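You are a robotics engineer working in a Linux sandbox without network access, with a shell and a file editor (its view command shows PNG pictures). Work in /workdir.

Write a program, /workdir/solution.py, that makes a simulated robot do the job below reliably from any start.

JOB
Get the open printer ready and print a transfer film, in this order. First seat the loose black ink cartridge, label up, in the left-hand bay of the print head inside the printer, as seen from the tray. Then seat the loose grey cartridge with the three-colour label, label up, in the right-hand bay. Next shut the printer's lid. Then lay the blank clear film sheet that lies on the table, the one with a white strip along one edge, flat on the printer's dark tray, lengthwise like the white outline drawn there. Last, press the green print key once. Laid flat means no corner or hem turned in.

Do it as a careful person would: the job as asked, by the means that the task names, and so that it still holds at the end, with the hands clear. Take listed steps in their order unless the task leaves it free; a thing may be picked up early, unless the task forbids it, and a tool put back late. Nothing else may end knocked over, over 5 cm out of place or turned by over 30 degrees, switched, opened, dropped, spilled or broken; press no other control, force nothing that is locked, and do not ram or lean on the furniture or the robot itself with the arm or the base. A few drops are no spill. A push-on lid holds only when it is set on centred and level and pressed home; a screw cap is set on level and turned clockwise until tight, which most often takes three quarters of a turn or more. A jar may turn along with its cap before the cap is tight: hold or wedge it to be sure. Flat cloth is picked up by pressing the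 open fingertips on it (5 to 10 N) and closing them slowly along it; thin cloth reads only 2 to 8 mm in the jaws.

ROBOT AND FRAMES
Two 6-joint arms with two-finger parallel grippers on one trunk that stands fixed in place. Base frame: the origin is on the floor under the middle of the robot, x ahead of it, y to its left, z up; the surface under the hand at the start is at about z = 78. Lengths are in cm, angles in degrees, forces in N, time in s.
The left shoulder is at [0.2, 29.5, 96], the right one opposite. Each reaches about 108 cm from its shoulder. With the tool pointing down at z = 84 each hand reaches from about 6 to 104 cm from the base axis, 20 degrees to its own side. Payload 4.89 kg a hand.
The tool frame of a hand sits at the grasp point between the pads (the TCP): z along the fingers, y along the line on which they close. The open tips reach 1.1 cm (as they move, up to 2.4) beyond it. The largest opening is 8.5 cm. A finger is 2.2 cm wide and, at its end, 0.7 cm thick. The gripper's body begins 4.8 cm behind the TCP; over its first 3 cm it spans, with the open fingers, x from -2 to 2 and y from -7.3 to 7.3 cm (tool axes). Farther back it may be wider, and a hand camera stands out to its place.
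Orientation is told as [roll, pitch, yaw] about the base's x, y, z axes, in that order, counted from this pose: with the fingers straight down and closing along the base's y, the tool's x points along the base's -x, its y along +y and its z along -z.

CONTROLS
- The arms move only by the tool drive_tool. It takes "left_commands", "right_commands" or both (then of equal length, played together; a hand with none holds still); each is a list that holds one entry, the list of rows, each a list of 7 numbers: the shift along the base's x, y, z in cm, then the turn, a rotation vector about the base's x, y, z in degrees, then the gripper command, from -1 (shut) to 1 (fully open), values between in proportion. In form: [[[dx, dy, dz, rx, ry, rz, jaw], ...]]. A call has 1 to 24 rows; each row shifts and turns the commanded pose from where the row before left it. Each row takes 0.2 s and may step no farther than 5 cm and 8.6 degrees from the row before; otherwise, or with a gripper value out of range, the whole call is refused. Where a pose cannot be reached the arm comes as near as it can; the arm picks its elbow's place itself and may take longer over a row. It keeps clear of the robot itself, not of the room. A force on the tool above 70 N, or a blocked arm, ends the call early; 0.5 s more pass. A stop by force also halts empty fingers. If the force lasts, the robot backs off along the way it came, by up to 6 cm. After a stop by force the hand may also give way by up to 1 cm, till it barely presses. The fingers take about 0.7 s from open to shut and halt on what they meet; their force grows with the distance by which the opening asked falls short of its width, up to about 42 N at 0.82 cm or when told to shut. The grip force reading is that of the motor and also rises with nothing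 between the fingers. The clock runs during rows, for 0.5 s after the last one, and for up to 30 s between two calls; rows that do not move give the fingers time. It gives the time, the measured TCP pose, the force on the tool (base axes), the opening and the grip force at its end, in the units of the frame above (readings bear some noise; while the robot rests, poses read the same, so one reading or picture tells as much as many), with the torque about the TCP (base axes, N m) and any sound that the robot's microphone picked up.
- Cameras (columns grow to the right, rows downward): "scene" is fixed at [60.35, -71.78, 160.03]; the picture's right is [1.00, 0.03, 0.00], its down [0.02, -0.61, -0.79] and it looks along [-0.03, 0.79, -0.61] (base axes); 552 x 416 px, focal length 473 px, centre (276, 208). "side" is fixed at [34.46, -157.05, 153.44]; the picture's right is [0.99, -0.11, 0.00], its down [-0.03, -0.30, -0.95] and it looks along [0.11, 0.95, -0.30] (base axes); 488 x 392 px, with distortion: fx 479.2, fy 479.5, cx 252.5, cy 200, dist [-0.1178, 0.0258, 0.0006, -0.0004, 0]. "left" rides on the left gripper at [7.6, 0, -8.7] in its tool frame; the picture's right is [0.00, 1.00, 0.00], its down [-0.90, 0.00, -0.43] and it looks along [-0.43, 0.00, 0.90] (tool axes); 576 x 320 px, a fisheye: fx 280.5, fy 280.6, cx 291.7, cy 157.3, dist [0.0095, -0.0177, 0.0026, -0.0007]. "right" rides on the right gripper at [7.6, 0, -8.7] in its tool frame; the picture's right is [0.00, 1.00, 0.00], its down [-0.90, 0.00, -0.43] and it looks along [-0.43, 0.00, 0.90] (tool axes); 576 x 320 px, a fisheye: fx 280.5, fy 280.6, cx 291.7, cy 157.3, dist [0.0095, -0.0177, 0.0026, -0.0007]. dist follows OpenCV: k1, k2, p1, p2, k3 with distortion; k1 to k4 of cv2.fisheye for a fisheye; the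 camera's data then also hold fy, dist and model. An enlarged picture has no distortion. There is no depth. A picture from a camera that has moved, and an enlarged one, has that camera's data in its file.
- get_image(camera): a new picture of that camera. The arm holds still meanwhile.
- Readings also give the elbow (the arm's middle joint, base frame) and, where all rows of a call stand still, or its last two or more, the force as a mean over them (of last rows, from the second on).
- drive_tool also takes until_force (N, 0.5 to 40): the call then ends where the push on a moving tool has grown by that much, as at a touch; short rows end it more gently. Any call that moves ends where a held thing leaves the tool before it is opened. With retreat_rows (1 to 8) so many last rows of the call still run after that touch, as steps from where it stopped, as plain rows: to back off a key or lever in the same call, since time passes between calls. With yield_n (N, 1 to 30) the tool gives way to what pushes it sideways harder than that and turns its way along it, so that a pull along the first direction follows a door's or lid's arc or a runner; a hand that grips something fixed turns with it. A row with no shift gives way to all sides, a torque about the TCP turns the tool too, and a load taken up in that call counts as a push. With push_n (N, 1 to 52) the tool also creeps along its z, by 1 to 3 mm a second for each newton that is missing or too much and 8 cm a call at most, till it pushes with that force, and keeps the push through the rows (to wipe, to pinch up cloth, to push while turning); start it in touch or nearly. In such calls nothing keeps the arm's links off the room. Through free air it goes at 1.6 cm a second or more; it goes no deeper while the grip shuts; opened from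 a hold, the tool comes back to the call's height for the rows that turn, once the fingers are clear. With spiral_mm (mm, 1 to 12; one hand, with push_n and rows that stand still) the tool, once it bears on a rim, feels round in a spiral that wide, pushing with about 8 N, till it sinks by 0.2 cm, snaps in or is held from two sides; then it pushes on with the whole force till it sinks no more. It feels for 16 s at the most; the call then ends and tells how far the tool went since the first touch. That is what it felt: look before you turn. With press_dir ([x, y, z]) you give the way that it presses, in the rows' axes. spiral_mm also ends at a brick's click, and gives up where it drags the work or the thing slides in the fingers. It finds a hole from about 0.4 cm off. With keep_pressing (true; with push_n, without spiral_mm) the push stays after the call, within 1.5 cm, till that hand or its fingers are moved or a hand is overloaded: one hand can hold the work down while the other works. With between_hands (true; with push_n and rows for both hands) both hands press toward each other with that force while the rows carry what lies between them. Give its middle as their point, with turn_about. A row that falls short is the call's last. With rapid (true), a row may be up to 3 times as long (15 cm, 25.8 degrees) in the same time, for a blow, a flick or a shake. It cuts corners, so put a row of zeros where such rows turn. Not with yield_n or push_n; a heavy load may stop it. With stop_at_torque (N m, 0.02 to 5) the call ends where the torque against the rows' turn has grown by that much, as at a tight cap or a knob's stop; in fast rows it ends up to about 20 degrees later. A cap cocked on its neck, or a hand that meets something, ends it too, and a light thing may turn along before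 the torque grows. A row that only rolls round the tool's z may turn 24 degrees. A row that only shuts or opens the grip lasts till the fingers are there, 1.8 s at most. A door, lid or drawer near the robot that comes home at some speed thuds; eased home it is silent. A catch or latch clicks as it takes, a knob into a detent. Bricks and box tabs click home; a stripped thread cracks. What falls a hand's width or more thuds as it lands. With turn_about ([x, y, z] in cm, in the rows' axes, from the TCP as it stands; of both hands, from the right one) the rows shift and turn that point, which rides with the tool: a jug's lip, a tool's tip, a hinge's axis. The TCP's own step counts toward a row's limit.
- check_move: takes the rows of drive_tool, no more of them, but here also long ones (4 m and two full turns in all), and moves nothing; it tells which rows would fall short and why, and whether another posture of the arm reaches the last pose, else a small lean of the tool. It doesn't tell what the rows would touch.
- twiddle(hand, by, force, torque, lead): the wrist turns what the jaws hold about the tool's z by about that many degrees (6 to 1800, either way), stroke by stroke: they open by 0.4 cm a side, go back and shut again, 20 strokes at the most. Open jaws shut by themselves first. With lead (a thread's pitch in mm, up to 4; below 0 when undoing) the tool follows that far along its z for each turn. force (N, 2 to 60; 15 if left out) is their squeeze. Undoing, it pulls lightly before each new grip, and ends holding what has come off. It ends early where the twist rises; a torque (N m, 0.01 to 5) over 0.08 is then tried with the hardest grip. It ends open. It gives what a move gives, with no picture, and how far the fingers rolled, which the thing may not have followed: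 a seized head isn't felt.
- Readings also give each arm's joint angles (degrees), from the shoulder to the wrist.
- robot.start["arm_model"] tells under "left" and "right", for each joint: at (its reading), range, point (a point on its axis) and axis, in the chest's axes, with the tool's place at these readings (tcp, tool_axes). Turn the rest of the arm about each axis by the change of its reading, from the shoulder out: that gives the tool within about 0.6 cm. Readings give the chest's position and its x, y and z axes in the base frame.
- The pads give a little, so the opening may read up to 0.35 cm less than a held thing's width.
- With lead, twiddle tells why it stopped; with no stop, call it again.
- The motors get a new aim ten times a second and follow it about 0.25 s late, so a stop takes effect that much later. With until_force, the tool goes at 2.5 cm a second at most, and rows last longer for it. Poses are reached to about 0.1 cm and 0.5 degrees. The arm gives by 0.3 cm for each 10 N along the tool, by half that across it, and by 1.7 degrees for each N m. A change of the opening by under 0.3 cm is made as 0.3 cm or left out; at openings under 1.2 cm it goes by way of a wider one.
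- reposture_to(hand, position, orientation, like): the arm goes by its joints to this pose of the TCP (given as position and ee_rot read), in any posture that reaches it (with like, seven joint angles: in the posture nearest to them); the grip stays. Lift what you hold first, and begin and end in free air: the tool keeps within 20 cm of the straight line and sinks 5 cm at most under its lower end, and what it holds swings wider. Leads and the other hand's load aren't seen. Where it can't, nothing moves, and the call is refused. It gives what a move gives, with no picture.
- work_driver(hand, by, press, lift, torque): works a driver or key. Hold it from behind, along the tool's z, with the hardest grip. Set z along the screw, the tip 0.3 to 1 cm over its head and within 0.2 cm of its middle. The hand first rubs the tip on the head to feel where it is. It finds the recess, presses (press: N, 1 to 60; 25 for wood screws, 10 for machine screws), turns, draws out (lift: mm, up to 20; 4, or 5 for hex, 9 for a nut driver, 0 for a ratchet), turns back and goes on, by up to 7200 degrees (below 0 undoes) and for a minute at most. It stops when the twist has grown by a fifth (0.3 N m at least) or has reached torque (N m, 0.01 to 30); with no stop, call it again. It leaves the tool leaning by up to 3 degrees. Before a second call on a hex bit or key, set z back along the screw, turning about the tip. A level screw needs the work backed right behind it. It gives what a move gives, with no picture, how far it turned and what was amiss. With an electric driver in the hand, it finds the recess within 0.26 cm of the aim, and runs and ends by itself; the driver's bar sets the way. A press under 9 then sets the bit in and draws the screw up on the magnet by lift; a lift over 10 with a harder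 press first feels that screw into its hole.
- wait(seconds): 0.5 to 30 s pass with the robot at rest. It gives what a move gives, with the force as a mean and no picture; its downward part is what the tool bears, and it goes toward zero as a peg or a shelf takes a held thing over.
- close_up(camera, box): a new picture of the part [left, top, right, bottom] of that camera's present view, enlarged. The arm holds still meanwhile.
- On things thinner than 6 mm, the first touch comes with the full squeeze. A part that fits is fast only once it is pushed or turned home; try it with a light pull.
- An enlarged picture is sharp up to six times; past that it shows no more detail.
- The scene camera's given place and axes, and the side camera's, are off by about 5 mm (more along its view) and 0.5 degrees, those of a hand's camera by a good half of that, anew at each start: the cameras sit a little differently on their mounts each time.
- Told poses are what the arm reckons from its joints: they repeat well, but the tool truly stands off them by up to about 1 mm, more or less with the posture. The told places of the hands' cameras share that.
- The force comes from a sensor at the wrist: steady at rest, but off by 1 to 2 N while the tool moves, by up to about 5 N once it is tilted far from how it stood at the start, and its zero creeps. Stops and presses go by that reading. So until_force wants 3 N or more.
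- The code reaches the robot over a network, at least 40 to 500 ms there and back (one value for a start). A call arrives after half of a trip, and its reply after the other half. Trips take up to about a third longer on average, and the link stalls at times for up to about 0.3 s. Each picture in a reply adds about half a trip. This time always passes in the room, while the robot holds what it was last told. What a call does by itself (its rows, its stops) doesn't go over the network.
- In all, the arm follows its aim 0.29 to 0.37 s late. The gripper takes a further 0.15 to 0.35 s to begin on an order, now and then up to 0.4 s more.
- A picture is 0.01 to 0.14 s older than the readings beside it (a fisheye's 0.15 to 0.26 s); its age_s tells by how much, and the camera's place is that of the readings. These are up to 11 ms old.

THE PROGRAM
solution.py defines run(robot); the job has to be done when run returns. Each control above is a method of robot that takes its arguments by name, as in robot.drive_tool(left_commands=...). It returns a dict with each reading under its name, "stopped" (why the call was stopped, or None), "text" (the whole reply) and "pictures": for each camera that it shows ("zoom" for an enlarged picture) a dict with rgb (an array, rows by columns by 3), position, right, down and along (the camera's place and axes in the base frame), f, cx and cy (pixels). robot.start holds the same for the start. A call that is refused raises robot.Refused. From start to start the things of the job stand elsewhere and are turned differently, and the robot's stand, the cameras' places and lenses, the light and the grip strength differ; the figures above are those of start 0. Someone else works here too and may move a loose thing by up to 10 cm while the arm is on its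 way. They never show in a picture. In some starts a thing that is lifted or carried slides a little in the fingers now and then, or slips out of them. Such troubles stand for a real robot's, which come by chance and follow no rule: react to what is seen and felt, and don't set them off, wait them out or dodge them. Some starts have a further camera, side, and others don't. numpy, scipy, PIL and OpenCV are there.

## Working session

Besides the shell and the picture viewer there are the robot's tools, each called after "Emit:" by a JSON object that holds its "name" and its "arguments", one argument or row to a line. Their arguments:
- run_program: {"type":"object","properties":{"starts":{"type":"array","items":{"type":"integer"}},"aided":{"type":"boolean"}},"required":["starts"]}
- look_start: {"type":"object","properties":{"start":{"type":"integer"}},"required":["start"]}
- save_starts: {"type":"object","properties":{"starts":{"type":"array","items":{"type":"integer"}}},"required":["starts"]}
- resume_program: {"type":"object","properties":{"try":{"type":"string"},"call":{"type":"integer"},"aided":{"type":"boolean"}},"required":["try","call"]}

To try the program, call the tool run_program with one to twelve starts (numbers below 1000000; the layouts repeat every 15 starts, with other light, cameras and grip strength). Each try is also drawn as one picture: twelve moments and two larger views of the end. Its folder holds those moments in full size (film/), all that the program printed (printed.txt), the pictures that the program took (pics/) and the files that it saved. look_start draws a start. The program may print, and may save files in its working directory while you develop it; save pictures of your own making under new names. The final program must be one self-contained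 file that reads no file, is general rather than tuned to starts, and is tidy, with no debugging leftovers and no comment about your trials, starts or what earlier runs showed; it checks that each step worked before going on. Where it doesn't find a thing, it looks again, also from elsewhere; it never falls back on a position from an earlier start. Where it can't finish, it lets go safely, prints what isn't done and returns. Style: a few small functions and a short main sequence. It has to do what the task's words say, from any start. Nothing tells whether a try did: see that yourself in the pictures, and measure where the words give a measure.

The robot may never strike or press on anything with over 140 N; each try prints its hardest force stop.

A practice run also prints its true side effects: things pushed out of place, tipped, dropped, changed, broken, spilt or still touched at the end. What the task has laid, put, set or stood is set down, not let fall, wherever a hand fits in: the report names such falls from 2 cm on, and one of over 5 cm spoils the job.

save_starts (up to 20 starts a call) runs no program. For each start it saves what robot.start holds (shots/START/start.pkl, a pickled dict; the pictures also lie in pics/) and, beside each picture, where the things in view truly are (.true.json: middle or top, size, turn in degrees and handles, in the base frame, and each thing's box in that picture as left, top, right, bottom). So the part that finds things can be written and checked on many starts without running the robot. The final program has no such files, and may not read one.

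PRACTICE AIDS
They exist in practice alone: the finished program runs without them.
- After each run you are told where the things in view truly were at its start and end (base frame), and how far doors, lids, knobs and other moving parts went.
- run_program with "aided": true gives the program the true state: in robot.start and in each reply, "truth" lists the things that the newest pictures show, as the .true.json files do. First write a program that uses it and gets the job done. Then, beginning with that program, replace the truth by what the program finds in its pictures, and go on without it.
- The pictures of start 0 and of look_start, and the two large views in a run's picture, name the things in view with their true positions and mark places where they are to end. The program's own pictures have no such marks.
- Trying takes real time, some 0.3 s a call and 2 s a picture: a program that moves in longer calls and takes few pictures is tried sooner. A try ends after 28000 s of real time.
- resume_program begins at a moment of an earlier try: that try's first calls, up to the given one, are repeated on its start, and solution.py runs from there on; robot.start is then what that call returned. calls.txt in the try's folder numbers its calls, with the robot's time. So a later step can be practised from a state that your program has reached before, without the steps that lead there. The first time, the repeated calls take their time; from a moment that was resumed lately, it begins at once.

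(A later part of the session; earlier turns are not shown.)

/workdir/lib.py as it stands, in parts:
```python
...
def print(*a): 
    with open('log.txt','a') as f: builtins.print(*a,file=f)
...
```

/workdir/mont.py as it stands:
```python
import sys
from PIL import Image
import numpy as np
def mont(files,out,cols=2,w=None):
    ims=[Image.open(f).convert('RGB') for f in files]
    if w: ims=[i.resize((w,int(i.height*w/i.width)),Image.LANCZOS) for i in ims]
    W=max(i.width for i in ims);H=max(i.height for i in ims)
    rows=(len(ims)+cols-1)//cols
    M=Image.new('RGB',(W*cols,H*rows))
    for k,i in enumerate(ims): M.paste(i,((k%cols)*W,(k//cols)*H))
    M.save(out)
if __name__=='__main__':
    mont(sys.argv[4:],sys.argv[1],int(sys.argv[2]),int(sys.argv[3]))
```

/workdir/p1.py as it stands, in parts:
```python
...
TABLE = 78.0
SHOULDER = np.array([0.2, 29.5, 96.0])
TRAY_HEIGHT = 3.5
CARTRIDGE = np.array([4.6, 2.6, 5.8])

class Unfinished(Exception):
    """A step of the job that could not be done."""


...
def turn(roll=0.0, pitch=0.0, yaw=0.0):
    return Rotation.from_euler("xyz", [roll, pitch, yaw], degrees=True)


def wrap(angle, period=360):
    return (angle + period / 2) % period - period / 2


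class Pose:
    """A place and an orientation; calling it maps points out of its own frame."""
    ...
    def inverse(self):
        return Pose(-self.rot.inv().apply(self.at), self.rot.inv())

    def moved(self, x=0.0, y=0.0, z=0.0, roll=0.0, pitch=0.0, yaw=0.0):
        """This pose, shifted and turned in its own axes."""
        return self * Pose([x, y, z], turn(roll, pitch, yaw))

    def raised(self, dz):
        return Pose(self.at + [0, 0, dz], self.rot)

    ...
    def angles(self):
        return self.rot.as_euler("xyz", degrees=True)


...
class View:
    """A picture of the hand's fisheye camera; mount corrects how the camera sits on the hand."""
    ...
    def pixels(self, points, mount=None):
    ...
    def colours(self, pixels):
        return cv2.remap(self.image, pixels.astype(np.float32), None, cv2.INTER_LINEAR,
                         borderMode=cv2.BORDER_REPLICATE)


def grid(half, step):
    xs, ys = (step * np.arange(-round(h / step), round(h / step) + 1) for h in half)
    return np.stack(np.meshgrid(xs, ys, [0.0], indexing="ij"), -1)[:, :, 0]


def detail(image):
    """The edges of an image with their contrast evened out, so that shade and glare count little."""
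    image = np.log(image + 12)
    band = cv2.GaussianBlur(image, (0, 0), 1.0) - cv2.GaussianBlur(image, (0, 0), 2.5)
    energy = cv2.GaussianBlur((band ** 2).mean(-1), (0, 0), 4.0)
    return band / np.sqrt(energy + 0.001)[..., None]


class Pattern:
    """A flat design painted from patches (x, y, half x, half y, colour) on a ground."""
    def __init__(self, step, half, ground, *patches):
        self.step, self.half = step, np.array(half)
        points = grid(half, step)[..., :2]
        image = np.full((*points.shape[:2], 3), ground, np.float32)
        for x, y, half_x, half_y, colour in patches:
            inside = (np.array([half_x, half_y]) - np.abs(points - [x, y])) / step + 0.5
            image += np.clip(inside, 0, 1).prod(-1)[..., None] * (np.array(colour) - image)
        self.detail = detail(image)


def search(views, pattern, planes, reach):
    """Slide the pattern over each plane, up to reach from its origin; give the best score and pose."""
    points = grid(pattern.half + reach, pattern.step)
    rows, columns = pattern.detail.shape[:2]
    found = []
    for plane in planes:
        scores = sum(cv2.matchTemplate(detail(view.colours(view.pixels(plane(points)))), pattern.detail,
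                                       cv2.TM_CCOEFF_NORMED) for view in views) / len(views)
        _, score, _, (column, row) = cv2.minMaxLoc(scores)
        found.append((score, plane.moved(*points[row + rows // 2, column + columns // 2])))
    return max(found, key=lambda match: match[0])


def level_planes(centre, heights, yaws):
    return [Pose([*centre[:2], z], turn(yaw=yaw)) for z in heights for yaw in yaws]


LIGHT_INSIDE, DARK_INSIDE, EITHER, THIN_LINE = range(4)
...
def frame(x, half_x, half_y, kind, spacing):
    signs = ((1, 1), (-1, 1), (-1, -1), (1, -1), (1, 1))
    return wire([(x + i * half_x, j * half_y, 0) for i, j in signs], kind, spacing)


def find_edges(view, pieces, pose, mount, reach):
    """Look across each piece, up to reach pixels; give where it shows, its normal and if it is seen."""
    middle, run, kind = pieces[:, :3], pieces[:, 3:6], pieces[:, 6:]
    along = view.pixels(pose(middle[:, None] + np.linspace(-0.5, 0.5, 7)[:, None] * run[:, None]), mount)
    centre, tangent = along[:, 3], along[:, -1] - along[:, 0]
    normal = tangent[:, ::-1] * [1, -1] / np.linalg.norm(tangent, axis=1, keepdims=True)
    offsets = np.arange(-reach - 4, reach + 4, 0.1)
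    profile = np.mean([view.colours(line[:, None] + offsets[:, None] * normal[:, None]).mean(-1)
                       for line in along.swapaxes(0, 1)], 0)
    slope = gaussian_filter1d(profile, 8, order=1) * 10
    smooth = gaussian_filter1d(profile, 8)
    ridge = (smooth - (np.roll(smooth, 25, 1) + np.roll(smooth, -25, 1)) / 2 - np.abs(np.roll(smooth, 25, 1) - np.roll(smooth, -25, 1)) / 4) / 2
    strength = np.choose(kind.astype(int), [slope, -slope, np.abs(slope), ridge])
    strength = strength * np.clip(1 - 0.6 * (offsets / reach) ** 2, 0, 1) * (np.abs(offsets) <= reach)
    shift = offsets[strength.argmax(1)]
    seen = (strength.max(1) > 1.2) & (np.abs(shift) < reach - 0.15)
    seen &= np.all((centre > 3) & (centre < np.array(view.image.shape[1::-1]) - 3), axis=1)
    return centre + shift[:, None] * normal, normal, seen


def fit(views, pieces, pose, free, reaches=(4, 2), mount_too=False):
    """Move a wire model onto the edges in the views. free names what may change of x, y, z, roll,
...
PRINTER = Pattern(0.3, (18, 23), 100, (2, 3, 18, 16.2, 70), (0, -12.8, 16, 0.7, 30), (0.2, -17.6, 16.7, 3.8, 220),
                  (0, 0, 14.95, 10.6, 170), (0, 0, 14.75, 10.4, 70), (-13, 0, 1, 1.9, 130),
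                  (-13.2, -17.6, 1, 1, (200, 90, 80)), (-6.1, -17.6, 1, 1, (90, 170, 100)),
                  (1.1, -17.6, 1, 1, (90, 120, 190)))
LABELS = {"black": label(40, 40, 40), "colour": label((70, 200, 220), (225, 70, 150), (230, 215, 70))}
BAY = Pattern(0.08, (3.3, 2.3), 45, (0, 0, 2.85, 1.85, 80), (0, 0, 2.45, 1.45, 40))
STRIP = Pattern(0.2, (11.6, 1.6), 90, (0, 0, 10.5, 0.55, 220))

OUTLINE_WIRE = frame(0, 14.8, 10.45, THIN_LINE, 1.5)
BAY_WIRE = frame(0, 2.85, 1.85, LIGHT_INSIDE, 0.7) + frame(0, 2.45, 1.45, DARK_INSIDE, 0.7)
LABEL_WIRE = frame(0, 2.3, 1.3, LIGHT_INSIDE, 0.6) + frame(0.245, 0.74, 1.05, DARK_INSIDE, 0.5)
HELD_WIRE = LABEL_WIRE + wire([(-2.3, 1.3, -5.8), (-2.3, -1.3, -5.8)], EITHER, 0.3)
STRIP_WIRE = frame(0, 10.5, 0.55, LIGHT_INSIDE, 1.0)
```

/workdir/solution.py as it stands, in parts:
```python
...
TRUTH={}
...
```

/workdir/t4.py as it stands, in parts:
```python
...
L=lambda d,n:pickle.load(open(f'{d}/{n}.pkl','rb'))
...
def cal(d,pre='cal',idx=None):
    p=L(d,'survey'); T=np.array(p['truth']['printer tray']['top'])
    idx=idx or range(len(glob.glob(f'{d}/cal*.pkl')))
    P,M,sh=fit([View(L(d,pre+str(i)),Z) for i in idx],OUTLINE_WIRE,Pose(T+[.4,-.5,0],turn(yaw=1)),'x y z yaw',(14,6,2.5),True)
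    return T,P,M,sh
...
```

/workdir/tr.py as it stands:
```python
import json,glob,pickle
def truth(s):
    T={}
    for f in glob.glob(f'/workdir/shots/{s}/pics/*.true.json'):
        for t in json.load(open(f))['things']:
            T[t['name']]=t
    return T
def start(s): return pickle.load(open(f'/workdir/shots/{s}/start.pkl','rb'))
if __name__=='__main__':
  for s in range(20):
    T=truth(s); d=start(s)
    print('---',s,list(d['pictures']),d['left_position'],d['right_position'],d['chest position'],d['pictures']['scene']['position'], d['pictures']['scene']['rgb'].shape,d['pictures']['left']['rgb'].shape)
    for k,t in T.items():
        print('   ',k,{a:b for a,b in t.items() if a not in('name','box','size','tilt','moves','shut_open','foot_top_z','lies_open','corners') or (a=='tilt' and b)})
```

View /workdir/v/m.png

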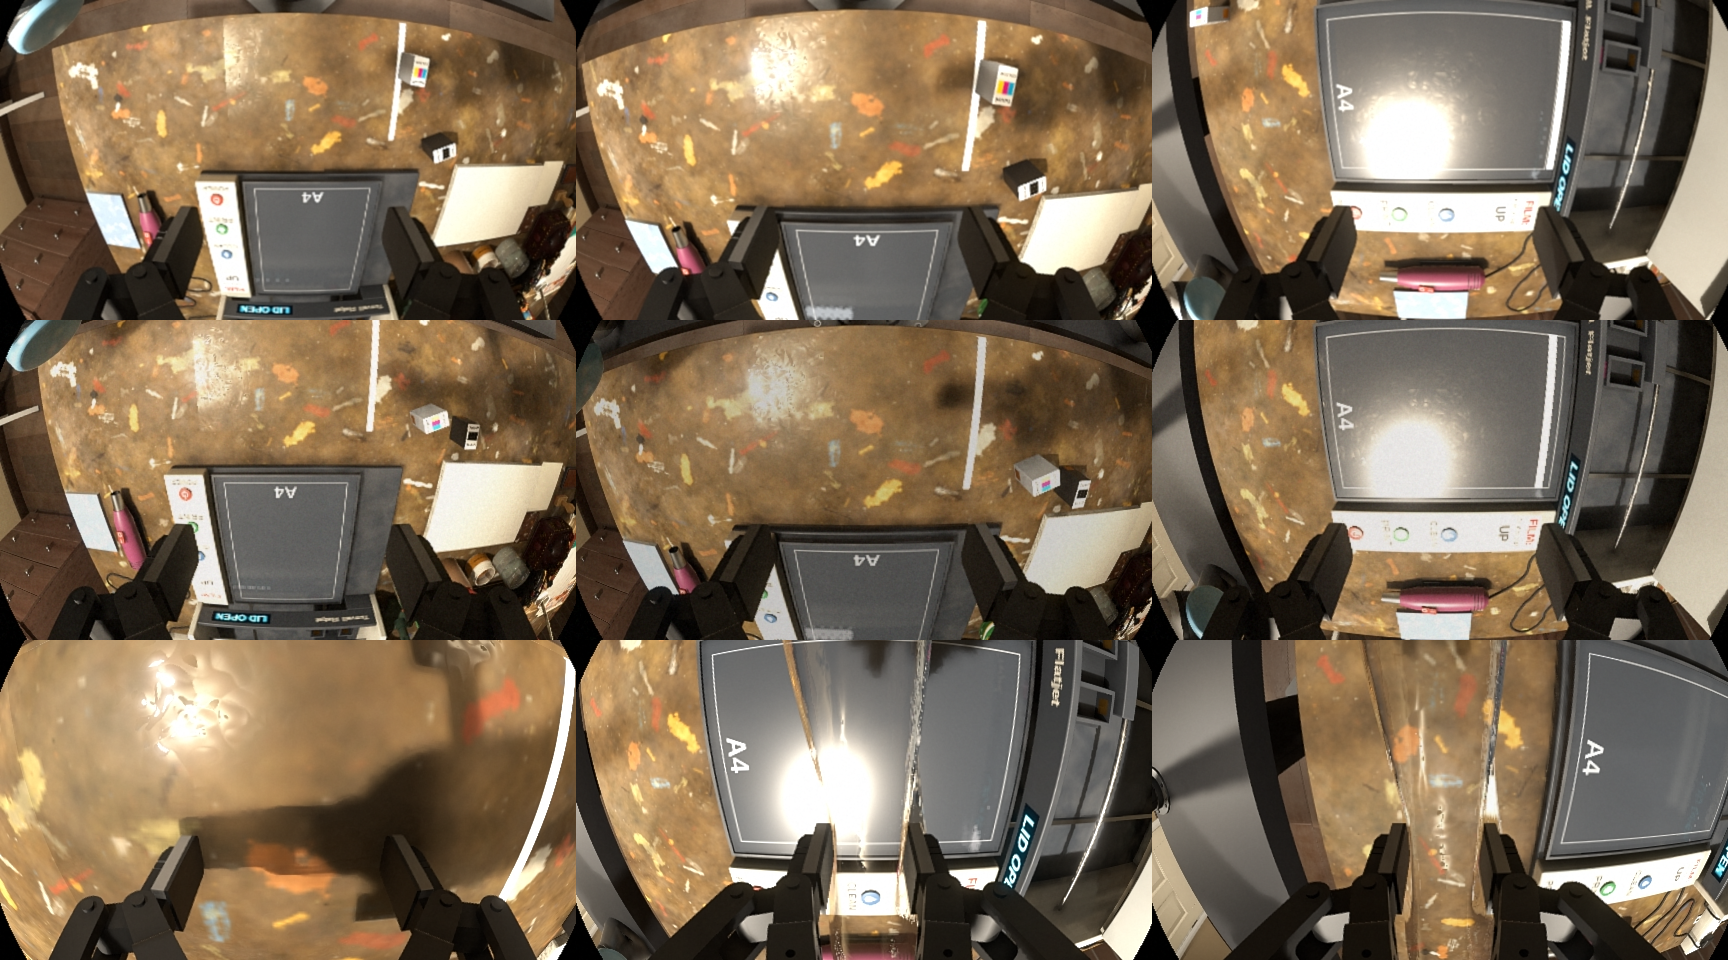

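```bash
cd /workdir && python - <<'EOF'
from tr import *
m=start(0)['arm_model']['left']; print(m['range'])
import pickle
p=pickle.load(open('runs/012_start22/k0_in.pkl','rb')); print({k:v for k,v in p.items() if k not in('rgb','truth')})
EOF
grep -n "lid touch\|hook\|tab\|LID" runs/012_start22/log.txt | cut -c1-200; tail -22 runs/012_start22/log.txt | cut -c1-220; python mont.py v/m.png 3 576 runs/012_start22/{key,p0,p1,p2,lid_open,lid_shut}.png
```

```text
[[-170.0, 170.0], [-95.0, 112.0], [0.0, 0.0], [2.0, 164.0], [-66.0, 273.0], [-170.0, 170.0], [-175.0, 175.0]]
{'position': array([77.39, 17.98, 98.63]), 'right': array([-4.0e-04,  1.0e+00, -3.4e-03]), 'down': array([0.9042, 0.0018, 0.4271]), 'along': array([ 0.4271, -0.0029, -0.9042]), 'f': 280.5, 'cx': 291.7, 'cy': 157.3, 'fy': 280.6, 'dist': array([ 0.0095, -0.0177,  0.0026, -0.0007]), 'model': 'fisheye', 'age_s': 0.218, 'tcp': array([84.84, 18.  , 89.94]), 'rot': array([-0.2,  0.3, -0.1])}
66:hook105 t 107.2 [98.77, 16.04, 109.39] [-0.3, -54.8, 0.5] F [1.1, 0.1, -1.2] T [0.01, -0.02, 0.03] w 0.0 31.9 stop  []
67:hook95 t 108.7 [96.17, 15.97, 109.85] [-0.1, -48.2, -0.1] F [2.7, -0.2, 2.2] T [0.06, -0.02, 0.08] w 0.0 29.9 stop  []
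68:hook85 t 110.2 [93.63, 15.99, 109.53] [0.0, -41.1, 0.1] F [1.0, -0.1, -0.4] T [0.04, 0.04, 0.06] w 0.0 32.2 stop  []
69:hook75 t 111.7 [90.95, 15.98, 109.16] [0.2, -33.7, 0.0] F [2.0, -0.2, -1.5] T [0.04, 0.05, 0.08] w 0.0 32.0 stop  []
70:hook65 t 113.2 [88.47, 16.04, 108.08] [0.2, -27.3, 0.0] F [1.3, 0.2, -0.8] T [0.0, 0.08, 0.0] w 0.0 31.8 stop  []
71:hook55 t 114.7 [86.17, 15.97, 106.65] [-0.4, -20.1, 0.1] F [1.1, -0.2, -0.2] T [0.04, 0.11, 0.04] w 0.0 32.1 stop  []
72:hook45 t 116.2 [84.06, 15.99, 104.7] [0.3, -12.6, -0.1] F [0.1, 0.4, -0.5] T [-0.04, 0.02, -0.02] w 0.0 32.2 stop  []
74:LID {'centre': [87.1, 4.0, 98.3], 'now': 40.4}
79:tab35 t 131.0 [79.15, 4.01, 102.63] [55.1, -0.2, -90.0] F [0.9, -0.1, -1.0] T [0.04, -0.01, 0.06] w 1.55 0.1 stop  []
80:tab25 t 133.3 [77.76, 4.05, 99.81] [65.0, -0.1, -90.2] F [1.3, -0.8, -0.5] T [0.09, 0.04, 0.17] w 1.55 0.2 stop  []
81:tab15 t 135.6 [76.81, 3.93, 96.81] [72.0, -0.2, -89.5] F [1.7, -0.6, -1.5] T [0.07, -0.09, 0.16] w 1.55 0.0 stop  []
82:tab8 t 137.5 [76.41, 3.98, 94.62] [71.8, 0.2, -90.0] F [1.2, -0.8, -1.6] T [0.05, -0.07, 0.16] w 1.55 0.1 stop  []
83:tab1 t 142.6 [76.34, 3.97, 92.57] [72.2, -0.2, -90.0] F [-1.8, -1.0, 0.5] T [0.04, -0.14, 0.16] w 1.55 0.1 stop  []
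84:LID {'centre': [85.4, 4.0, 92.4], 'now': -0.0}
89:lid touch t 156.2 [81.51, 8.01, 95.62] [0.1, -25.0, -0.4] F [0.8, -0.3, 0.1] T [0.02, 0.0, 0.05] w 0.0 29.6 stop stopped in row 9 (left hand): the force on the tool changed by as much as was asked;
go t 178.5 [30.02, 4.01, 98.26] [0.0, -0.4, -0.1] F [0.3, 0.0, -0.5] T [0.01, 0.07, -0.01] w 3.36 0.3 stop  []
TRUE {'name': 'blank film', 'centre': [29.9, 4.0, 92.5], 'corners': [[40.0, -0.6, 85.3], [40.1, 9.7, 85.5], [19.3, 7.8, 85.6], [19.2, -1.2, 86.4]], 'top_z': 99.3, 'own_corners': [[40.0, -0.6, 85.3], [19.2, -1.2, 86.4], [
go t 184.0 [63.6, 4.03, 98.47] [0.4, 0.3, -89.8] F [-0.3, 0.0, -0.7] T [-0.02, -0.04, 0.0] w 3.36 0.6 stop  []
TRUE {'name': 'blank film', 'centre': [63.7, 4.4, 92.7], 'corners': [[69.6, -6.0, 85.7], [67.8, 14.8, 86.0], [58.4, 15.7, 87.3], [59.0, -5.0, 84.8]], 'top_z': 99.8, 'own_corners': [[59.0, -5.0, 84.8], [58.4, 15.7, 87.3],
go t 185.5 [63.52, 4.01, 95.56] [0.5, 0.3, -89.7] F [0.4, -0.4, -0.5] T [0.06, 0.05, 0.04] w 3.36 0.0 stop  []
go t 187.1 [63.46, 3.97, 92.41] [0.5, 0.3, -89.7] F [0.1, -0.2, 0.1] T [0.0, 0.05, 0.01] w 3.36 0.4 stop  []
go t 188.4 [63.49, 3.96, 89.52] [0.5, 0.3, -89.7] F [0.5, -0.4, 0.4] T [0.06, 0.09, 0.01] w 3.36 0.1 stop  []
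go t 189.9 [63.46, 3.99, 86.55] [0.5, 0.3, -89.7] F [0.4, 0.1, -0.2] T [-0.02, 0.05, 0.02] w 3.36 0.3 stop  []
go t 191.2 [63.53, 4.03, 84.17] [0.5, 0.3, -89.7] F [0.3, -0.5, 0.3] T [0.06, 0.09, 0.04] w 3.36 0.2 stop  []
go t 197.2 [63.53, 4.04, 89.47] [0.0, 0.1, -89.7] F [-0.1, -0.6, -0.7] T [0.08, 0.02, -0.01] w 8.48 0.0 stop  []
go t 198.9 [63.48, 4.04, 107.51] [0.0, 0.1, -89.7] F [-0.1, 0.1, -0.4] T [-0.01, -0.01, -0.01] w 8.48 0.1 stop  []
TRUE {'name': 'blank film', 'centre': [62.8, 4.1, 81.5], 'corners': [[78.1, 14.0, 81.5], [48.4, 15.1, 81.5], [47.6, -5.9, 81.5], [77.3, -7.0, 81.5]], 'top_z': 81.6, 'own_corners': [[47.6, -5.9, 81.5], [48.4, 15.1, 81.5],
go t 202.4 [69.45, 3.98, 107.49] [0.2, 0.3, -0.1] F [0.7, -0.3, 0.1] T [0.01, 0.11, -0.02] w 8.48 0.1 stop  []
go t 204.7 [57.01, -13.34, 93.49] [0.0, 0.0, -0.2] F [0.7, -0.4, -0.7] T [0.04, 0.13, 0.01] w 8.48 0.0 stop  []
go t 206.7 [56.96, -13.23, 86.6] [-0.1, -0.1, -0.1] F [0.2, 0.0, 0.1] T [0.02, 0.04, 0.03] w 0.0 32.3 stop  []
grip t 207.6 [56.96, -13.23, 86.61] [-0.1, -0.1, -0.1] F [0.2, -0.2, 0.1] T [0.05, 0.04, 0.03] w 0.0 32.4 stop  []
go t 210.2 [57.01, -13.35, 85.71] [-0.1, -0.1, -0.2] F [-0.1, 0.2, 1.4] T [-0.03, 0.02, 0.04] w 0.0 29.8 stop stopped in row 10 (left hand): the force on the tool changed by as much as was asked; the commanded pose now l
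go t 211.3 [57.02, -13.33, 93.47] [-0.2, -0.1, -0.1] F [0.2, -0.2, -0.3] T [0.03, 0.04, -0.01] w 0.0 32.4 stop  []
go t 213.4 [59.39, 4.09, 111.55] [-0.1, -0.1, -0.3] F [-0.1, -0.8, -0.3] T [0.14, -0.02, 0.0] w 8.53 0.1 stop  []
{'centre': [81.4, 4.0, 81.1], 'now': 17.87}
{'top': [93.1, 4.0, 81.5], 'yaw': -90.0}
{'centre': [63.6, 4.0, 81.1], 'now': 0.08}
```

View /workdir/v/m.png

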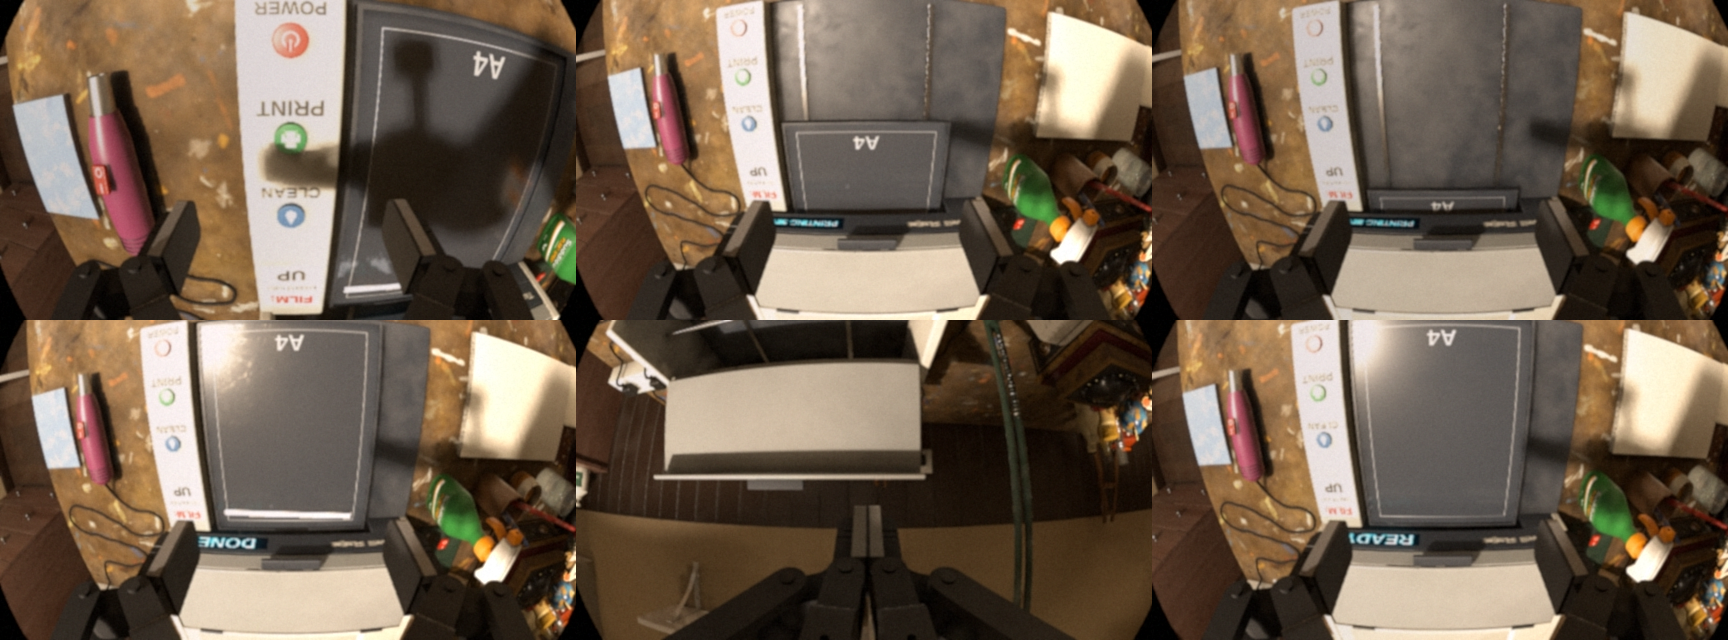

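```bash
cd /workdir && grep -h "85\.7.*stopped" runs/012_start22/log.txt runs/012_start19/log.txt | cut -c100-500; python - <<'EOF'
s=open('/workdir/p1.py').read()
s=s.replace('''        return cv2.remap(self.image, pixels.astype(np.float32), None, cv2.INTER_LINEAR,
                         borderMode=cv2.BORDER_REPLICATE)''','''        return cv2.remap(self.image, pixels.astype(np.float32), None, cv2.INTER_LINEAR)

    def sample(self, points):
        return self.colours(self.pixels(points))''')
s=s.replace('''class Unfinished(Exception):
    """A step of the job that could not be done."""''','''class Mishap(Exception):
    """Something went wrong in a step, which then starts afresh."""


def require(condition, mishap):
    if not condition:
        raise Mishap(mishap)''')
a=s.index('def search('); b=s.index('def level_planes')
s=s[:a]+'''def search(views, pattern, planes, reach, rival=None):
    """Slide the pattern over each plane, up to reach from its origin; give the best score and pose.
    Places where a rival pattern fits better are passed over."""
    points = grid(pattern.half + reach, pattern.step)
    rows, columns = pattern.detail.shape[:2]
    found = []
    for plane in planes:
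        images = [detail(view.sample(plane(points))) for view in views]
        scores = pattern.scores(images)
        if rival:
            scores[rival.scores(images) > scores] = 0
        _, score, _, (column, row) = cv2.minMaxLoc(scores)
        found.append((score, plane.moved(*points[row + rows // 2, column + columns // 2])))
    return max(found, key=lambda match: match[0])


'''+s[b:]
s=s.replace('''        self.detail = detail(image)
''','''        self.detail = detail(image)

    def scores(self, images):
        return np.mean([cv2.matchTemplate(image, self.detail, cv2.TM_CCOEFF_NORMED) for image in images], 0)
''')
s=s.replace('''    ridge = (smooth - (np.roll(smooth, 25, 1) + np.roll(smooth, -25, 1)) / 2 - np.abs(np.roll(smooth, 25, 1) - np.roll(smooth, -25, 1)) / 4) / 2
''','''    before, after = np.roll(smooth, 25, 1), np.roll(smooth, -25, 1)
    ridge = (smooth - (before + after) / 2 - np.abs(before - after) / 4) / 2
''')
s=s.replace('STRIP = Pattern(0.2, (11.6, 1.6), 90, (0, 0, 10.5, 0.55, 220))\n','')
s=s.replace('frame(0, 2.3, 1.3, LIGHT_INSIDE, 0.6)','frame(0, 2.28, 1.28, LIGHT_INSIDE, 0.6)')
s=s.replace('frame(0, 10.5, 0.55, LIGHT_INSIDE, 1.0)','frame(0, 10.5, 0.5, LIGHT_INSIDE, 1.0)')
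s+='''

# ---------------------------------------------------------------- the hand

def bearing(point):
    x, y, _ = point - SHOULDER
    return np.degrees(np.arctan2(y, x))


def lean(point):
    """How far the fingers must lean forward for the arm to reach down to this point."""
    return np.clip(2.5 * (np.hypot(*(point - SHOULDER)[:2]) - 87), 0, 25)


def vantage(point, height, pitch=0.0, yaw=0.0):
    """The pose of the hand from which its camera sees a point from this height, clear of the fingers."""
    return Pose(point, turn(0, pitch, yaw)).moved(x=7.6 - 0.25 * height, z=height - 8.7)


class Hand:
    """An arm with its gripper and camera. Its turn counts from fingers down, closing along y."""

    def __init__(self, robot, side):
        self.robot, self.side, self.now = robot, side, robot.start
        self.gap, self.mount = 8.5, np.zeros(6)

    def read(self, name):
        return np.array(self.now[f"{self.side}_{name}"], float)

    @property
    def pose(self):
        return Pose(self.read("position"), turn(*self.read("ee_rot")))

    def drive(self, moves, gaps, **options):
        """Play rows of shift and turn, each with its opening; tell whether all of them ran."""
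        rows = [[*map(float, move), float(gap) / 4.25 - 1] for move, gap in zip(moves, gaps)]
        self.gap = gaps[-1]
        for first in range(0, len(rows), 24):
            self.now = self.robot.drive_tool(**{f"{self.side}_commands": [rows[first:first + 24]]}, **options)
            if self.now["stopped"]:
                return False
        return True

    def toward(self, goal, step, **options):
        """Move straight toward the goal, turning the way for which the wrist has room."""
        start, shift = self.read("ee_rot"), goal.at - self.pose.at
        swing = wrap(goal.angles - start)
        wrist = self.read("joint angles")[6] - bearing(goal.at) + bearing(self.pose.at)
        swing[2] = np.clip(wrap(wrist + swing[2]), -173, 173) - wrist
        count = int(max(np.linalg.norm(shift) / step, np.abs(swing).sum() / min(7, 3 * step))) + 1
        turns = [turn(*(start + swing * row / count)) for row in range(count + 1)]
        moves = [[*shift / count, *(b * a.inv()).as_rotvec(degrees=True)] for a, b in zip(turns, turns[1:])]
        return self.drive(moves, [self.gap] * count, **options)

    def go(self, goal, step=4.0, gap=None, **options):
        """Move through free air."""
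        self.gap = self.gap if gap is None else gap
        require(self.toward(goal, step, **options), f"the hand was stopped: {self.now['stopped']}")
        require(np.linalg.norm(self.pose.at - goal.at) < 1.5, "the hand fell short of its goal")

    def touch(self, goal, force=5, step=0.4):
        """Move toward the goal until something is felt; tell whether it was."""
        return not self.toward(goal, step, until_force=force)

    def grip(self, *gaps, **options):
        self.drive(np.zeros((len(gaps), 6)), gaps, **options)

    def look(self, pose=None):
        if pose:
            self.go(pose)
        self.robot.wait(seconds=0.5)
        self.now = self.robot.get_image(camera=self.side)
        return View(self.now["pictures"][self.side], self.mount)


class Job:
    """What is known of the room: the printer, where the labels sit when seated, and where things last were."""
    printer = None

    def __init__(self):
        self.seats, self.last = {}, {}

    def clear(self):
        """A pose over the tray from which the hand has a free way to everything."""
        return self.printer.moved(-8, 5, 22)


# ---------------------------------------------------------------- the printer

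def find_printer(hand, job):
    """Find the tray, then fit the printer's pose and the camera's mount to its outline seen from all round."""
    for y in (5, -15, 25):
        view = hand.look(Pose([52, y, 125], turn(pitch=-8)))
        score, printer = search([view], PRINTER, level_planes([62, y], [TABLE + TRAY_HEIGHT], range(-30, 31, 5)), 30)
        if score > 0.33:
            break
    require(score > 0.33, "the printer was not found")
    views = [hand.look(printer.moved(x, y, z, 0, pitch, yaw)) for x, y, z, pitch, yaw in (
        (-4, 0, 35, 0, 0), (-6, -6, 13, 0, 90), (-8, 8, 13, 0, 0), (-12, -6, 18, -35, 0), (4, 6, 16, 0, -90),
        (10, -4, 16, -10, 0))]
    printer, mount, share = fit(views, OUTLINE_WIRE, printer, "x y z yaw", (14, 6, 2.5), mount_too=True)
    require(share > 0.6, "the outline on the tray was not made out")
    job.printer, hand.mount = printer, mount


def look_into(hand, seat):
    return hand.look(seat.moved(z=8.7, pitch=-lean(seat.at)))


def find_bays(hand, job):
    hand.go(job.printer.moved(8, 7, 20))
    for kind, y in (("colour", 7), ("black", 14)):
        seat = job.printer.moved(21.3, y, 8.3)
        view = look_into(hand, seat)
        _, rim = search([view], BAY, [seat.raised(-3.3)], 2)
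        rim, _, share = fit([view], BAY_WIRE, rim, "x y", (3, 2))
        require(share > 0.6, f"the bay for the {kind} cartridge was not made out")
        job.seats[kind] = rim.raised(3.3)
    hand.go(job.clear())


# ---------------------------------------------------------------- the cartridges

def search_label(views, kind, planes, reach):
    rival = next(pattern for name, pattern in LABELS.items() if name != kind)
    return search(views, LABELS[kind], planes, reach, rival)


def look_round(hand, point):
    """Three views of a point, from above and from both sides."""
    over = vantage(point, 24, -lean(point))
    return [hand.look(over.moved(y=y)) for y in (-7, 7, 0)]


def find_standing(views, kind, near, reach):
    """The pose of the label of a cartridge that stands near this point, or None."""
    heights = TABLE + CARTRIDGE[2] + np.array([0, 1.6, 3.2])
    score, label = search_label(views, kind, level_planes(near, heights, range(0, 360, 10)), reach)
    label, _, share = fit(views, LABEL_WIRE, label, "x y z yaw")
    return label if score > 0.6 and share > 0.7 else None


def find_cartridge(hand, job, kind):
    """Look where the cartridge last was, then over the whole table."""
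    if kind in job.last:
        label = find_standing(look_round(hand, job.last[kind]), kind, job.last[kind], 10)
        if label:
            return label
    for x, y in ((-27, 30), (-27, 5), (-10, 5), (-27, -20)):
        spot = job.printer([x, y, 3])
        view = hand.look(vantage(spot, 42, 10))
        score, label = search_label([view], kind, level_planes(spot, spot[2:], range(0, 360, 10)), 22)
        label = score > 0.5 and find_standing(look_round(hand, label.at), kind, label.at, 4)
        if label:
            return label
    raise Mishap(f"the {kind} cartridge was not found")


def grasp(hand, kind, label, tilt):
    """Take a standing cartridge by its sides, near the top; give its label's pose in the hand."""
    hold = Pose([0, 0, -1.4], turn(pitch=-tilt)).moved(z=1.1)
    hand.go((label * hold).raised(12), gap=6)
    view = hand.look((label * hold).raised(5))
    score, label = search_label([view], kind, [label], 1)
    require(score > 0.55, f"the {kind} cartridge is no longer where it was")
    label, _, _ = fit([view], LABEL_WIRE, label, "x y yaw")
    hand.go((label * hold).raised(3.5))
    require(not hand.touch(label * hold), "the fingers met something on their way down")
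    hand.grip(0)
    return hold.inverse()


def in_hand(hand, kind, held):
    """See how the cartridge sits between the fingers now."""
    require(abs(hand.read("width") - CARTRIDGE[1]) < 0.5, f"the {kind} cartridge is not in the hand")
    view = hand.look()
    planes = [(hand.pose * held).raised(-slide) for slide in np.arange(0, 2, 0.3)]
    _, label = search([view], LABELS[kind], planes, 0.6)
    label, _, share = fit([view], HELD_WIRE, label, "x y z pitch", (8, 4, 2))
    require(share > 0.5, f"the {kind} cartridge has shifted badly in the fingers")
    return hand.pose.inverse() * label


def insert(hand, seat):
    """Lower the hand to the pose that seats its cartridge, feeling for the bay if it meets the rim."""
    hand.touch(seat.raised(-0.8), force=6)
    if hand.pose.at[2] > seat.at[2] + 1.5 and hand.read("width") > 1:
        hand.grip(0, 0, 0, push_n=8, spiral_mm=5, press_dir=[0, 0, -1])
    require(hand.pose.at[2] < seat.at[2] + 1.5, "the cartridge did not go into its bay")


def seat_cartridge(hand, job, kind):
    seat, printer = job.seats[kind], job.printer
    label = find_cartridge(hand, job, kind)
    job.last[kind] = label.at
    held = grasp(hand, kind, label, lean(seat.at))
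    low, high = printer.at[2] + 10, printer.at[2] + 17.5
    way = [label.raised(max(low - label.at[2], 2)), printer.moved(-10, 5, 10), printer.moved(9, 7, 10),
           printer.moved(9, 7, 17.5), seat.raised(high - seat.at[2]), seat.raised(4.2)]
    try:
        for stop in way:
            held = in_hand(hand, kind, held)
            hand.go(stop * held.inverse(), step=2)
        held = in_hand(hand, kind, held)
        hand.go(seat.raised(3.2) * held.inverse(), step=0.5, until_force=6)
        insert(hand, seat * held.inverse())
    finally:
        job.last[kind] = (hand.pose * held).at
    hand.grip(4.2)
    hand.go(hand.pose.raised(4.5), step=1.5)
    hand.grip(8.5)
    score, _ = search_label([look_into(hand, seat)], kind, [seat], 0.4)
    require(score > 0.65, f"the {kind} cartridge does not sit in its bay")
    hand.go(job.clear())


# ---------------------------------------------------------------- the lid

def shut_lid(hand, job):
    """Tip the open lid forward with the shut fingers, then ease it home by its tab and feel that it is down."""
    def on_lid(angle, y, out, off, pitch):
        """The hand with the lid open by this angle: out from the hinge and off the lid's top face."""
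        at = job.printer.moved(30.8, y, 11.5, pitch=angle)([-out, 0, off])
        return Pose(at, job.printer.rot * turn(pitch=pitch))

    def behind_rim(angle, clearance=0.0):
        return on_lid(angle, 12, 15.8, 0, 0.7 * (105 - angle) - 55).moved(x=1.1 + clearance, z=0.3)

    def at_tab(angle, clearance=0.0):
        return on_lid(angle, 0, 17.9 + clearance, -0.85, max(angle - 90, -72)).moved(yaw=-90)

    hand.go(job.printer.moved(10, 12, 34, pitch=-55), gap=0)
    hand.go(job.printer.moved(32, 12, 33.5, pitch=-55))
    hand.go(behind_rim(105, 1.5), step=2)
    for angle in range(105, 44, -10):
        hand.go(behind_rim(angle), step=0.8)
    hand.go(hand.pose.raised(5))
    hand.go(Pose(job.printer([8, 5, 31]), at_tab(45).rot), gap=6)
    hand.go(at_tab(45, 5))
    hand.go(at_tab(45), step=1, until_force=5)
    hand.grip(1.6)
    for angle, step in ((35, 0.4), (25, 0.4), (15, 0.4), (8, 0.4), (1, 0.1)):
        hand.touch(at_tab(angle), force=8, step=step)
    hand.grip(3.5)
    hand.go(at_tab(5, 4))
    hand.go(job.printer.moved(5, 0, 25, pitch=-25), gap=0)
    hand.go(job.printer.moved(18, 4, 20, pitch=-25))
    felt = hand.touch(job.printer.moved(18, 4, 13, pitch=-25))
    require(felt and hand.pose.at[2] < job.printer.at[2] + 14.6, "the lid is not shut")
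    hand.go(hand.pose.raised(5))
    hand.go(job.clear(), gap=8.5)


# ---------------------------------------------------------------- the film

STRIP_OFFSET = 14.35


def search_strip(view, centre, reach):
    """Find a band as long as the film's strip that is whiter than the ground on both its sides."""
    points = grid((reach + 13, reach + 13), 0.25)
    found = []
    for plane in level_planes(centre, centre[2:], range(0, 180, 2)):
        white = cv2.blur(view.sample(plane(points)).min(-1), (3, 1))
        band = np.clip(white - np.maximum(np.roll(white, 4, 1), np.roll(white, -4, 1)), 0, 50) / 50
        scores = 2 * cv2.blur(band, (1, 85)) - 101 / 85 * cv2.blur(band, (1, 101))
        _, score, _, (column, row) = cv2.minMaxLoc(scores[52:-52, 52:-52])
        found.append((score, plane.moved(*points[row + 52, column + 52])))
    return max(found, key=lambda match: match[0])


def find_film(hand, guess):
    """The pose of the film's middle, with y toward its strip. Only the strip shows, so of its two
    sides the sheet is taken to lie on the one nearer the guess."""
    for x, y in ((0, 0), (-8, 10), (8, -10)):
        spot = guess([x, STRIP_OFFSET + y, 0])
        view = hand.look(vantage(spot, 42, 8))
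        score, strip = search_strip(view, spot, 20)
        strip, _, share = fit([view], STRIP_WIRE, strip, "x y yaw")
        if score > 0.6 and share > 0.7:
            sides = [strip.moved(yaw=yaw).moved(y=-STRIP_OFFSET) for yaw in (0, 180)]
            return min(sides, key=lambda film: np.linalg.norm(film.at - guess.at))
    raise Mishap("the film was not found")


def misplacement(film, goal):
    corners = [(x, y, 0) for x in (-10.5, 10.5) for y in (-14.85, 14.85)]
    return np.abs(film(corners) - goal(corners)).max()


def press_on(hand, film):
    """Set the open fingertips on the middle of the film."""
    hand.go(film.raised(15), gap=8.4)
    hand.go(film.raised(2.6))
    require(hand.touch(film, force=4, step=0.3), "the fingertips found nothing under them")


def carry_film(hand, film, goal):
    """Pinch the film up into a loop, carry it to the goal and let it spread there."""
    press_on(hand, film)
    _, _, share = fit([hand.look()], STRIP_WIRE, film.moved(y=STRIP_OFFSET), "x y yaw", (12, 4))
    require(share > 0.4, "the film is no longer where it was")
    hand.grip(8.4, 8.4, push_n=5)
    hand.grip(*np.linspace(8.4, 3.5, 10), push_n=5)
    hand.go(hand.pose.raised(18), step=1.2)
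    hand.go(goal.raised(17), step=1.4)
    for height in (14, 11, 8, 5, 2.7):
        hand.go(goal.raised(height), step=1)
    hand.grip(*np.linspace(3.5, 8.4, 10), 8.4, 8.4)
    hand.go(goal.raised(8), step=0.6)


def slide_film(hand, film, goal):
    press_on(hand, film)
    hand.grip(8.4, 8.4, push_n=4)
    hand.toward(goal.raised(hand.pose.at[2] - goal.at[2]), 0.2, push_n=4)
    hand.go(hand.pose.raised(6), step=1)


def lay_film(hand, job):
    goal = job.printer.moved(yaw=-90)
    film = find_film(hand, job.printer.moved(-32, 0, -TRAY_HEIGHT))
    carry_film(hand, film, goal)
    for _ in range(3):
        film = find_film(hand, goal)
        if misplacement(film, goal) < 0.5:
            break
        slide_film(hand, film, goal)
    require(misplacement(film, goal) < 1.5, "the film does not lie on the outline")


# ---------------------------------------------------------------- the print key

def tray_is_out(hand, job):
    view = hand.look(job.printer.moved(-6, 0, 30))
    return fit([view], OUTLINE_WIRE, job.printer, "x y", (3, 2))[2] > 0.5


def press_print(hand, job):
    def greenness(key):
        red, green, blue = view.sample(key(grid((0.8, 0.8), 0.1))).mean((0, 1))
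        return green - (red + blue) / 2

    keys = [job.printer.moved(x, -17.3, 2) for x in (-13.5, -6.5, 0.5)]
    view = hand.look(vantage(keys[1].at, 24))
    key = max(keys, key=greenness)
    hand.go(key.raised(8), gap=0)
    hand.go(key.raised(3.3))
    hand.grip(0)
    hand.touch(key.raised(1.5), step=0.15)
    hand.go(key.raised(10))
    hand.grip(8.5)
    hand.robot.wait(seconds=3)
    require(not tray_is_out(hand, job), "the printer did not start")
    for _ in range(10):
        hand.robot.wait(seconds=5)
        if tray_is_out(hand, job):
            break


# ---------------------------------------------------------------- the job

def back_off(hand, job):
    """Put down whatever cartridge is in the hand, on the tray, and take the open hand clear."""
    hand.toward(Pose([*hand.pose.at[:2], max(hand.pose.at[2] + 3, TABLE + 23)], hand.pose.rot), 2)
    if hand.gap == 0 and hand.read("width") > 1:
        spot = Pose(job.printer([-8, 3, 0]), turn(0, hand.read("ee_rot")[1], 0))
        hand.toward(spot.raised(20), 2)
        hand.toward(spot.raised(10), 2)
        hand.touch(spot)
        job.last.update({kind: hand.pose.at for kind in list(job.last)[-1:]})
        hand.grip(8.5)
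        hand.toward(spot.raised(20), 2)
    hand.grip(8.5)
    if job.printer:
        hand.toward(job.clear(), 4)


def persist(hand, job, step, tries, *arguments):
    for _ in range(tries):
        try:
            step(hand, job, *arguments)
            return True
        except (Mishap, hand.robot.Refused) as mishap:
            print(f"{step.__name__}: {mishap}")
            back_off(hand, job)
    return False


STEPS = (("find the printer", find_printer, 2),
         ("find the bays", find_bays, 2),
         ("seat the black cartridge", seat_cartridge, 6, "black"),
         ("seat the colour cartridge", seat_cartridge, 6, "colour"),
         ("shut the lid", shut_lid, 2),
         ("lay the film on the tray", lay_film, 4),
         ("press the print key", press_print, 1))


def run(robot):
    Hand(robot, "right").toward(Pose([25, -45, 122]), 4)
    hand, job = Hand(robot, "left"), Job()
    for index, (_, *step) in enumerate(STEPS):
        if not persist(hand, job, *step):
            print("Not done:", ", ".join(name for name, *_ in STEPS[index:]))
            return
    print("The film is printed.")
'''
open('/workdir/sol.py','w').write(s)
EOF
cat > dbg.py <<'EOF'


# ======== debugging wrapper
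import builtins, pickle, sys, time
np.set_printoptions(precision=2, suppress=True, linewidth=200)
def log(*a):
    with open('log.txt', 'a') as f: builtins.print(*a, file=f)
def print(*a):
    log('!!', *a); builtins.print(*[str(x)[:70] for x in a])
def things(r):
    t = r.get('truth', [])
    return {x['name']: x for x in (t if isinstance(t, list) else t.get('things', []))}
def who():
    f = sys._getframe(2); out = []
    while f and f.f_code.co_name not in ('persist', 'run'):
        if not f.f_code.co_name.startswith(('<', '_')): out.append(f.f_code.co_name)
        f = f.f_back
    return '/'.join(out[::-1])
_drive, _look, _fit, _search = Hand.drive, Hand.look, fit, search
def _d(self, moves, gaps, **o):
    r = _drive(self, moves, gaps, **o); L = self.now; k = self.side
    log(who(), 't', L['t'], L[k + '_position'], L[k + '_ee_rot'], 'F', L[k + '_ft_force'], 'w', L[k + '_width'], 'j7', L[k + '_joint angles'][6], (L['stopped'] or '')[:130],
        *[l for l in L['text'].split('\n') if not l.startswith(('left', 'right', 'chest', 't:', 'stopped', 'truth'))])
    return r
N = [0]; TRUTH = {}
def _l(self, pose=None):
    v = _look(self, pose); t = things(self.now); TRUTH.update(t); N[0] += 1
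    pickle.dump(dict(v.lens, truth=t, tcp=self.pose.at, rot=self.read('ee_rot'), mount=self.mount, who=who()), open('%03d.pkl' % N[0], 'wb'))
    log('  PIC', N[0], who(), *[(k[:6], x.get('centre'), x.get('yaw'), x.get('tilt')) for k, x in t.items() if 'ink c' in k or 'blank' in k])
    return v
def _f(views, pieces, pose, free, *a, **k):
    r = _fit(views, pieces, pose, free, *a, **k); log('  fit', who(), r[0].at, r[0].angles, 'share %.2f' % r[2], r[1] if k else ''); return r
def _s(views, pattern, planes, *a, **k):
    t0 = time.time(); r = _search(views, pattern, planes, *a, **k); log('  search', who(), '%.2f' % r[0], r[1].at, r[1].angles, '%.1fs' % (time.time() - t0)); return r
Hand.drive, Hand.look, fit, search = _d, _l, _f, _s
_ss = search_strip
def search_strip(*a):
    r = _ss(*a); log('  strip', '%.2f' % r[0], r[1].at, r[1].angles); return r
EOF
cat > mk3.sh <<'EOF'
cat /workdir/sol.py /workdir/dbg.py $1 > /workdir/solution.py
EOF
chmod +x mk3.sh; ./mk3.sh
cat > t7.py <<'EOF'
from sol import *
import t4
from t4 import L,glob,time
for d in sorted(glob.glob('runs/014_*')):
    T,P,M,sh=t4.cal(d)
    for n in ('film_survey','film_near','film_close','film_touch','film_laid'):
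        p=L(d,n); v=View(p,M); c=np.array(p['truth']['blank film']['own_corners']); mid=(c[2]+c[3])/2; t0=time.time()
        s,S=search_strip(v,mid+[3,-2,0],20)
        S,_,sh=fit([v],STRIP_WIRE,S,'x y yaw'); print('    ',n,round(s,2),S.at-mid-(P.at-T)*[1,1,0],round(wrap(S.angles[2]-np.degrees(np.arctan2(*(c[3]-c[2])[1::-1])),180),1),round(sh,2),round(time.time()-t0,1))
EOF
python t7.py
```

```text
 29.8 stop stopped in row 10 (left hand): the force on the tool changed by as much as was asked; the commanded pose now lies on the row's line, as far along as the tool go ['heard: click']
     film_survey 0.96 [-0.21 -0.51  0.  ] 0.3 0.91 0.7
     film_near 0.97 [ 0.03 -0.48  0.  ] 0.5 0.86 0.7
     film_close 0.97 [ 0.02 -0.38  0.  ] 0.4 0.84 0.7
     film_touch 0.77 [-4.66 -0.19  0.  ] -0.1 0.57 0.8
     film_laid 1.0 [-0.46  0.07  0.  ] -0.1 1.0 0.7
     film_survey 0.97 [ 0.24 -0.39  0.  ] -0.1 0.93 0.7
     film_near 0.98 [ 0.03 -0.41  0.  ] -0.1 1.0 0.7
     film_close 0.97 [-0.09 -0.28  0.  ] 0.2 0.98 0.7
     film_touch 0.74 [-5.33 -0.33  0.  ] -0.1 0.68 0.7
     film_laid 1.0 [-0.49  0.05  0.  ] -0.3 1.0 0.7
     film_survey 0.88 [-0.19 -0.37  0.  ] -0.1 0.89 0.7
     film_near 0.96 [ 0.   -0.51  0.  ] 0.0 1.0 0.7
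     film_close 0.97 [-0.05 -0.44  0.  ] 0.3 1.0 0.7
     film_touch 0.73 [-2.94 -0.22  0.  ] 0.5 0.75 0.7
     film_laid 0.97 [-0.46  0.03  0.  ] 0.1 1.0 0.7
     film_survey 0.9 [-0.07 -0.47  0.  ] -0.1 1.0 0.7
     film_near 0.95 [ 0.03 -0.44  0.  ] -0.1 1.0 0.7
     film_close 0.96 [-0.36 -0.47  0.  ] -0.0 0.98 0.7
     film_touch 0.69 [-5.52 -0.52  0.  ] 0.2 0.7 0.7
     film_laid 0.99 [-0.54  0.08  0.  ] -0.1 1.0 0.7
     film_survey 0.82 [-0.09 -0.49  0.  ] -0.3 0.84 0.7
     film_near 0.88 [-0.09 -0.56  0.  ] -0.2 0.91 0.7
     film_close 0.9 [ 19.52 -17.19   0.  ] -90.0 0.98 0.7
     film_touch 0.69 [-3.21 -0.29  0.  ] -0.2 0.64 0.7
     film_laid 0.98 [-0.5   0.04  0.  ] 0.2 1.0 0.6
```

```bash
cd /workdir && sed -i 's|white = cv2.blur(view.sample(plane(points)).min(-1), (3, 1))|white = view.sample(plane(points)).min(-1)|; s|band = np.clip(white - np.maximum(np.roll(white, 4, 1), np.roll(white, -4, 1)), 0, 50) / 50|ground = np.maximum(np.roll(white, 4, 1), np.roll(white, -4, 1))\n        band = np.clip((cv2.erode(white, np.ones((1, 3))) - ground) / 60, 0, 1)|' sol.py && python t7.py | awk '{print $1,$2,$3,$4,$5,$6}' | column -c 200; ./mk3.sh
```

```text
bash: column: command not found
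```

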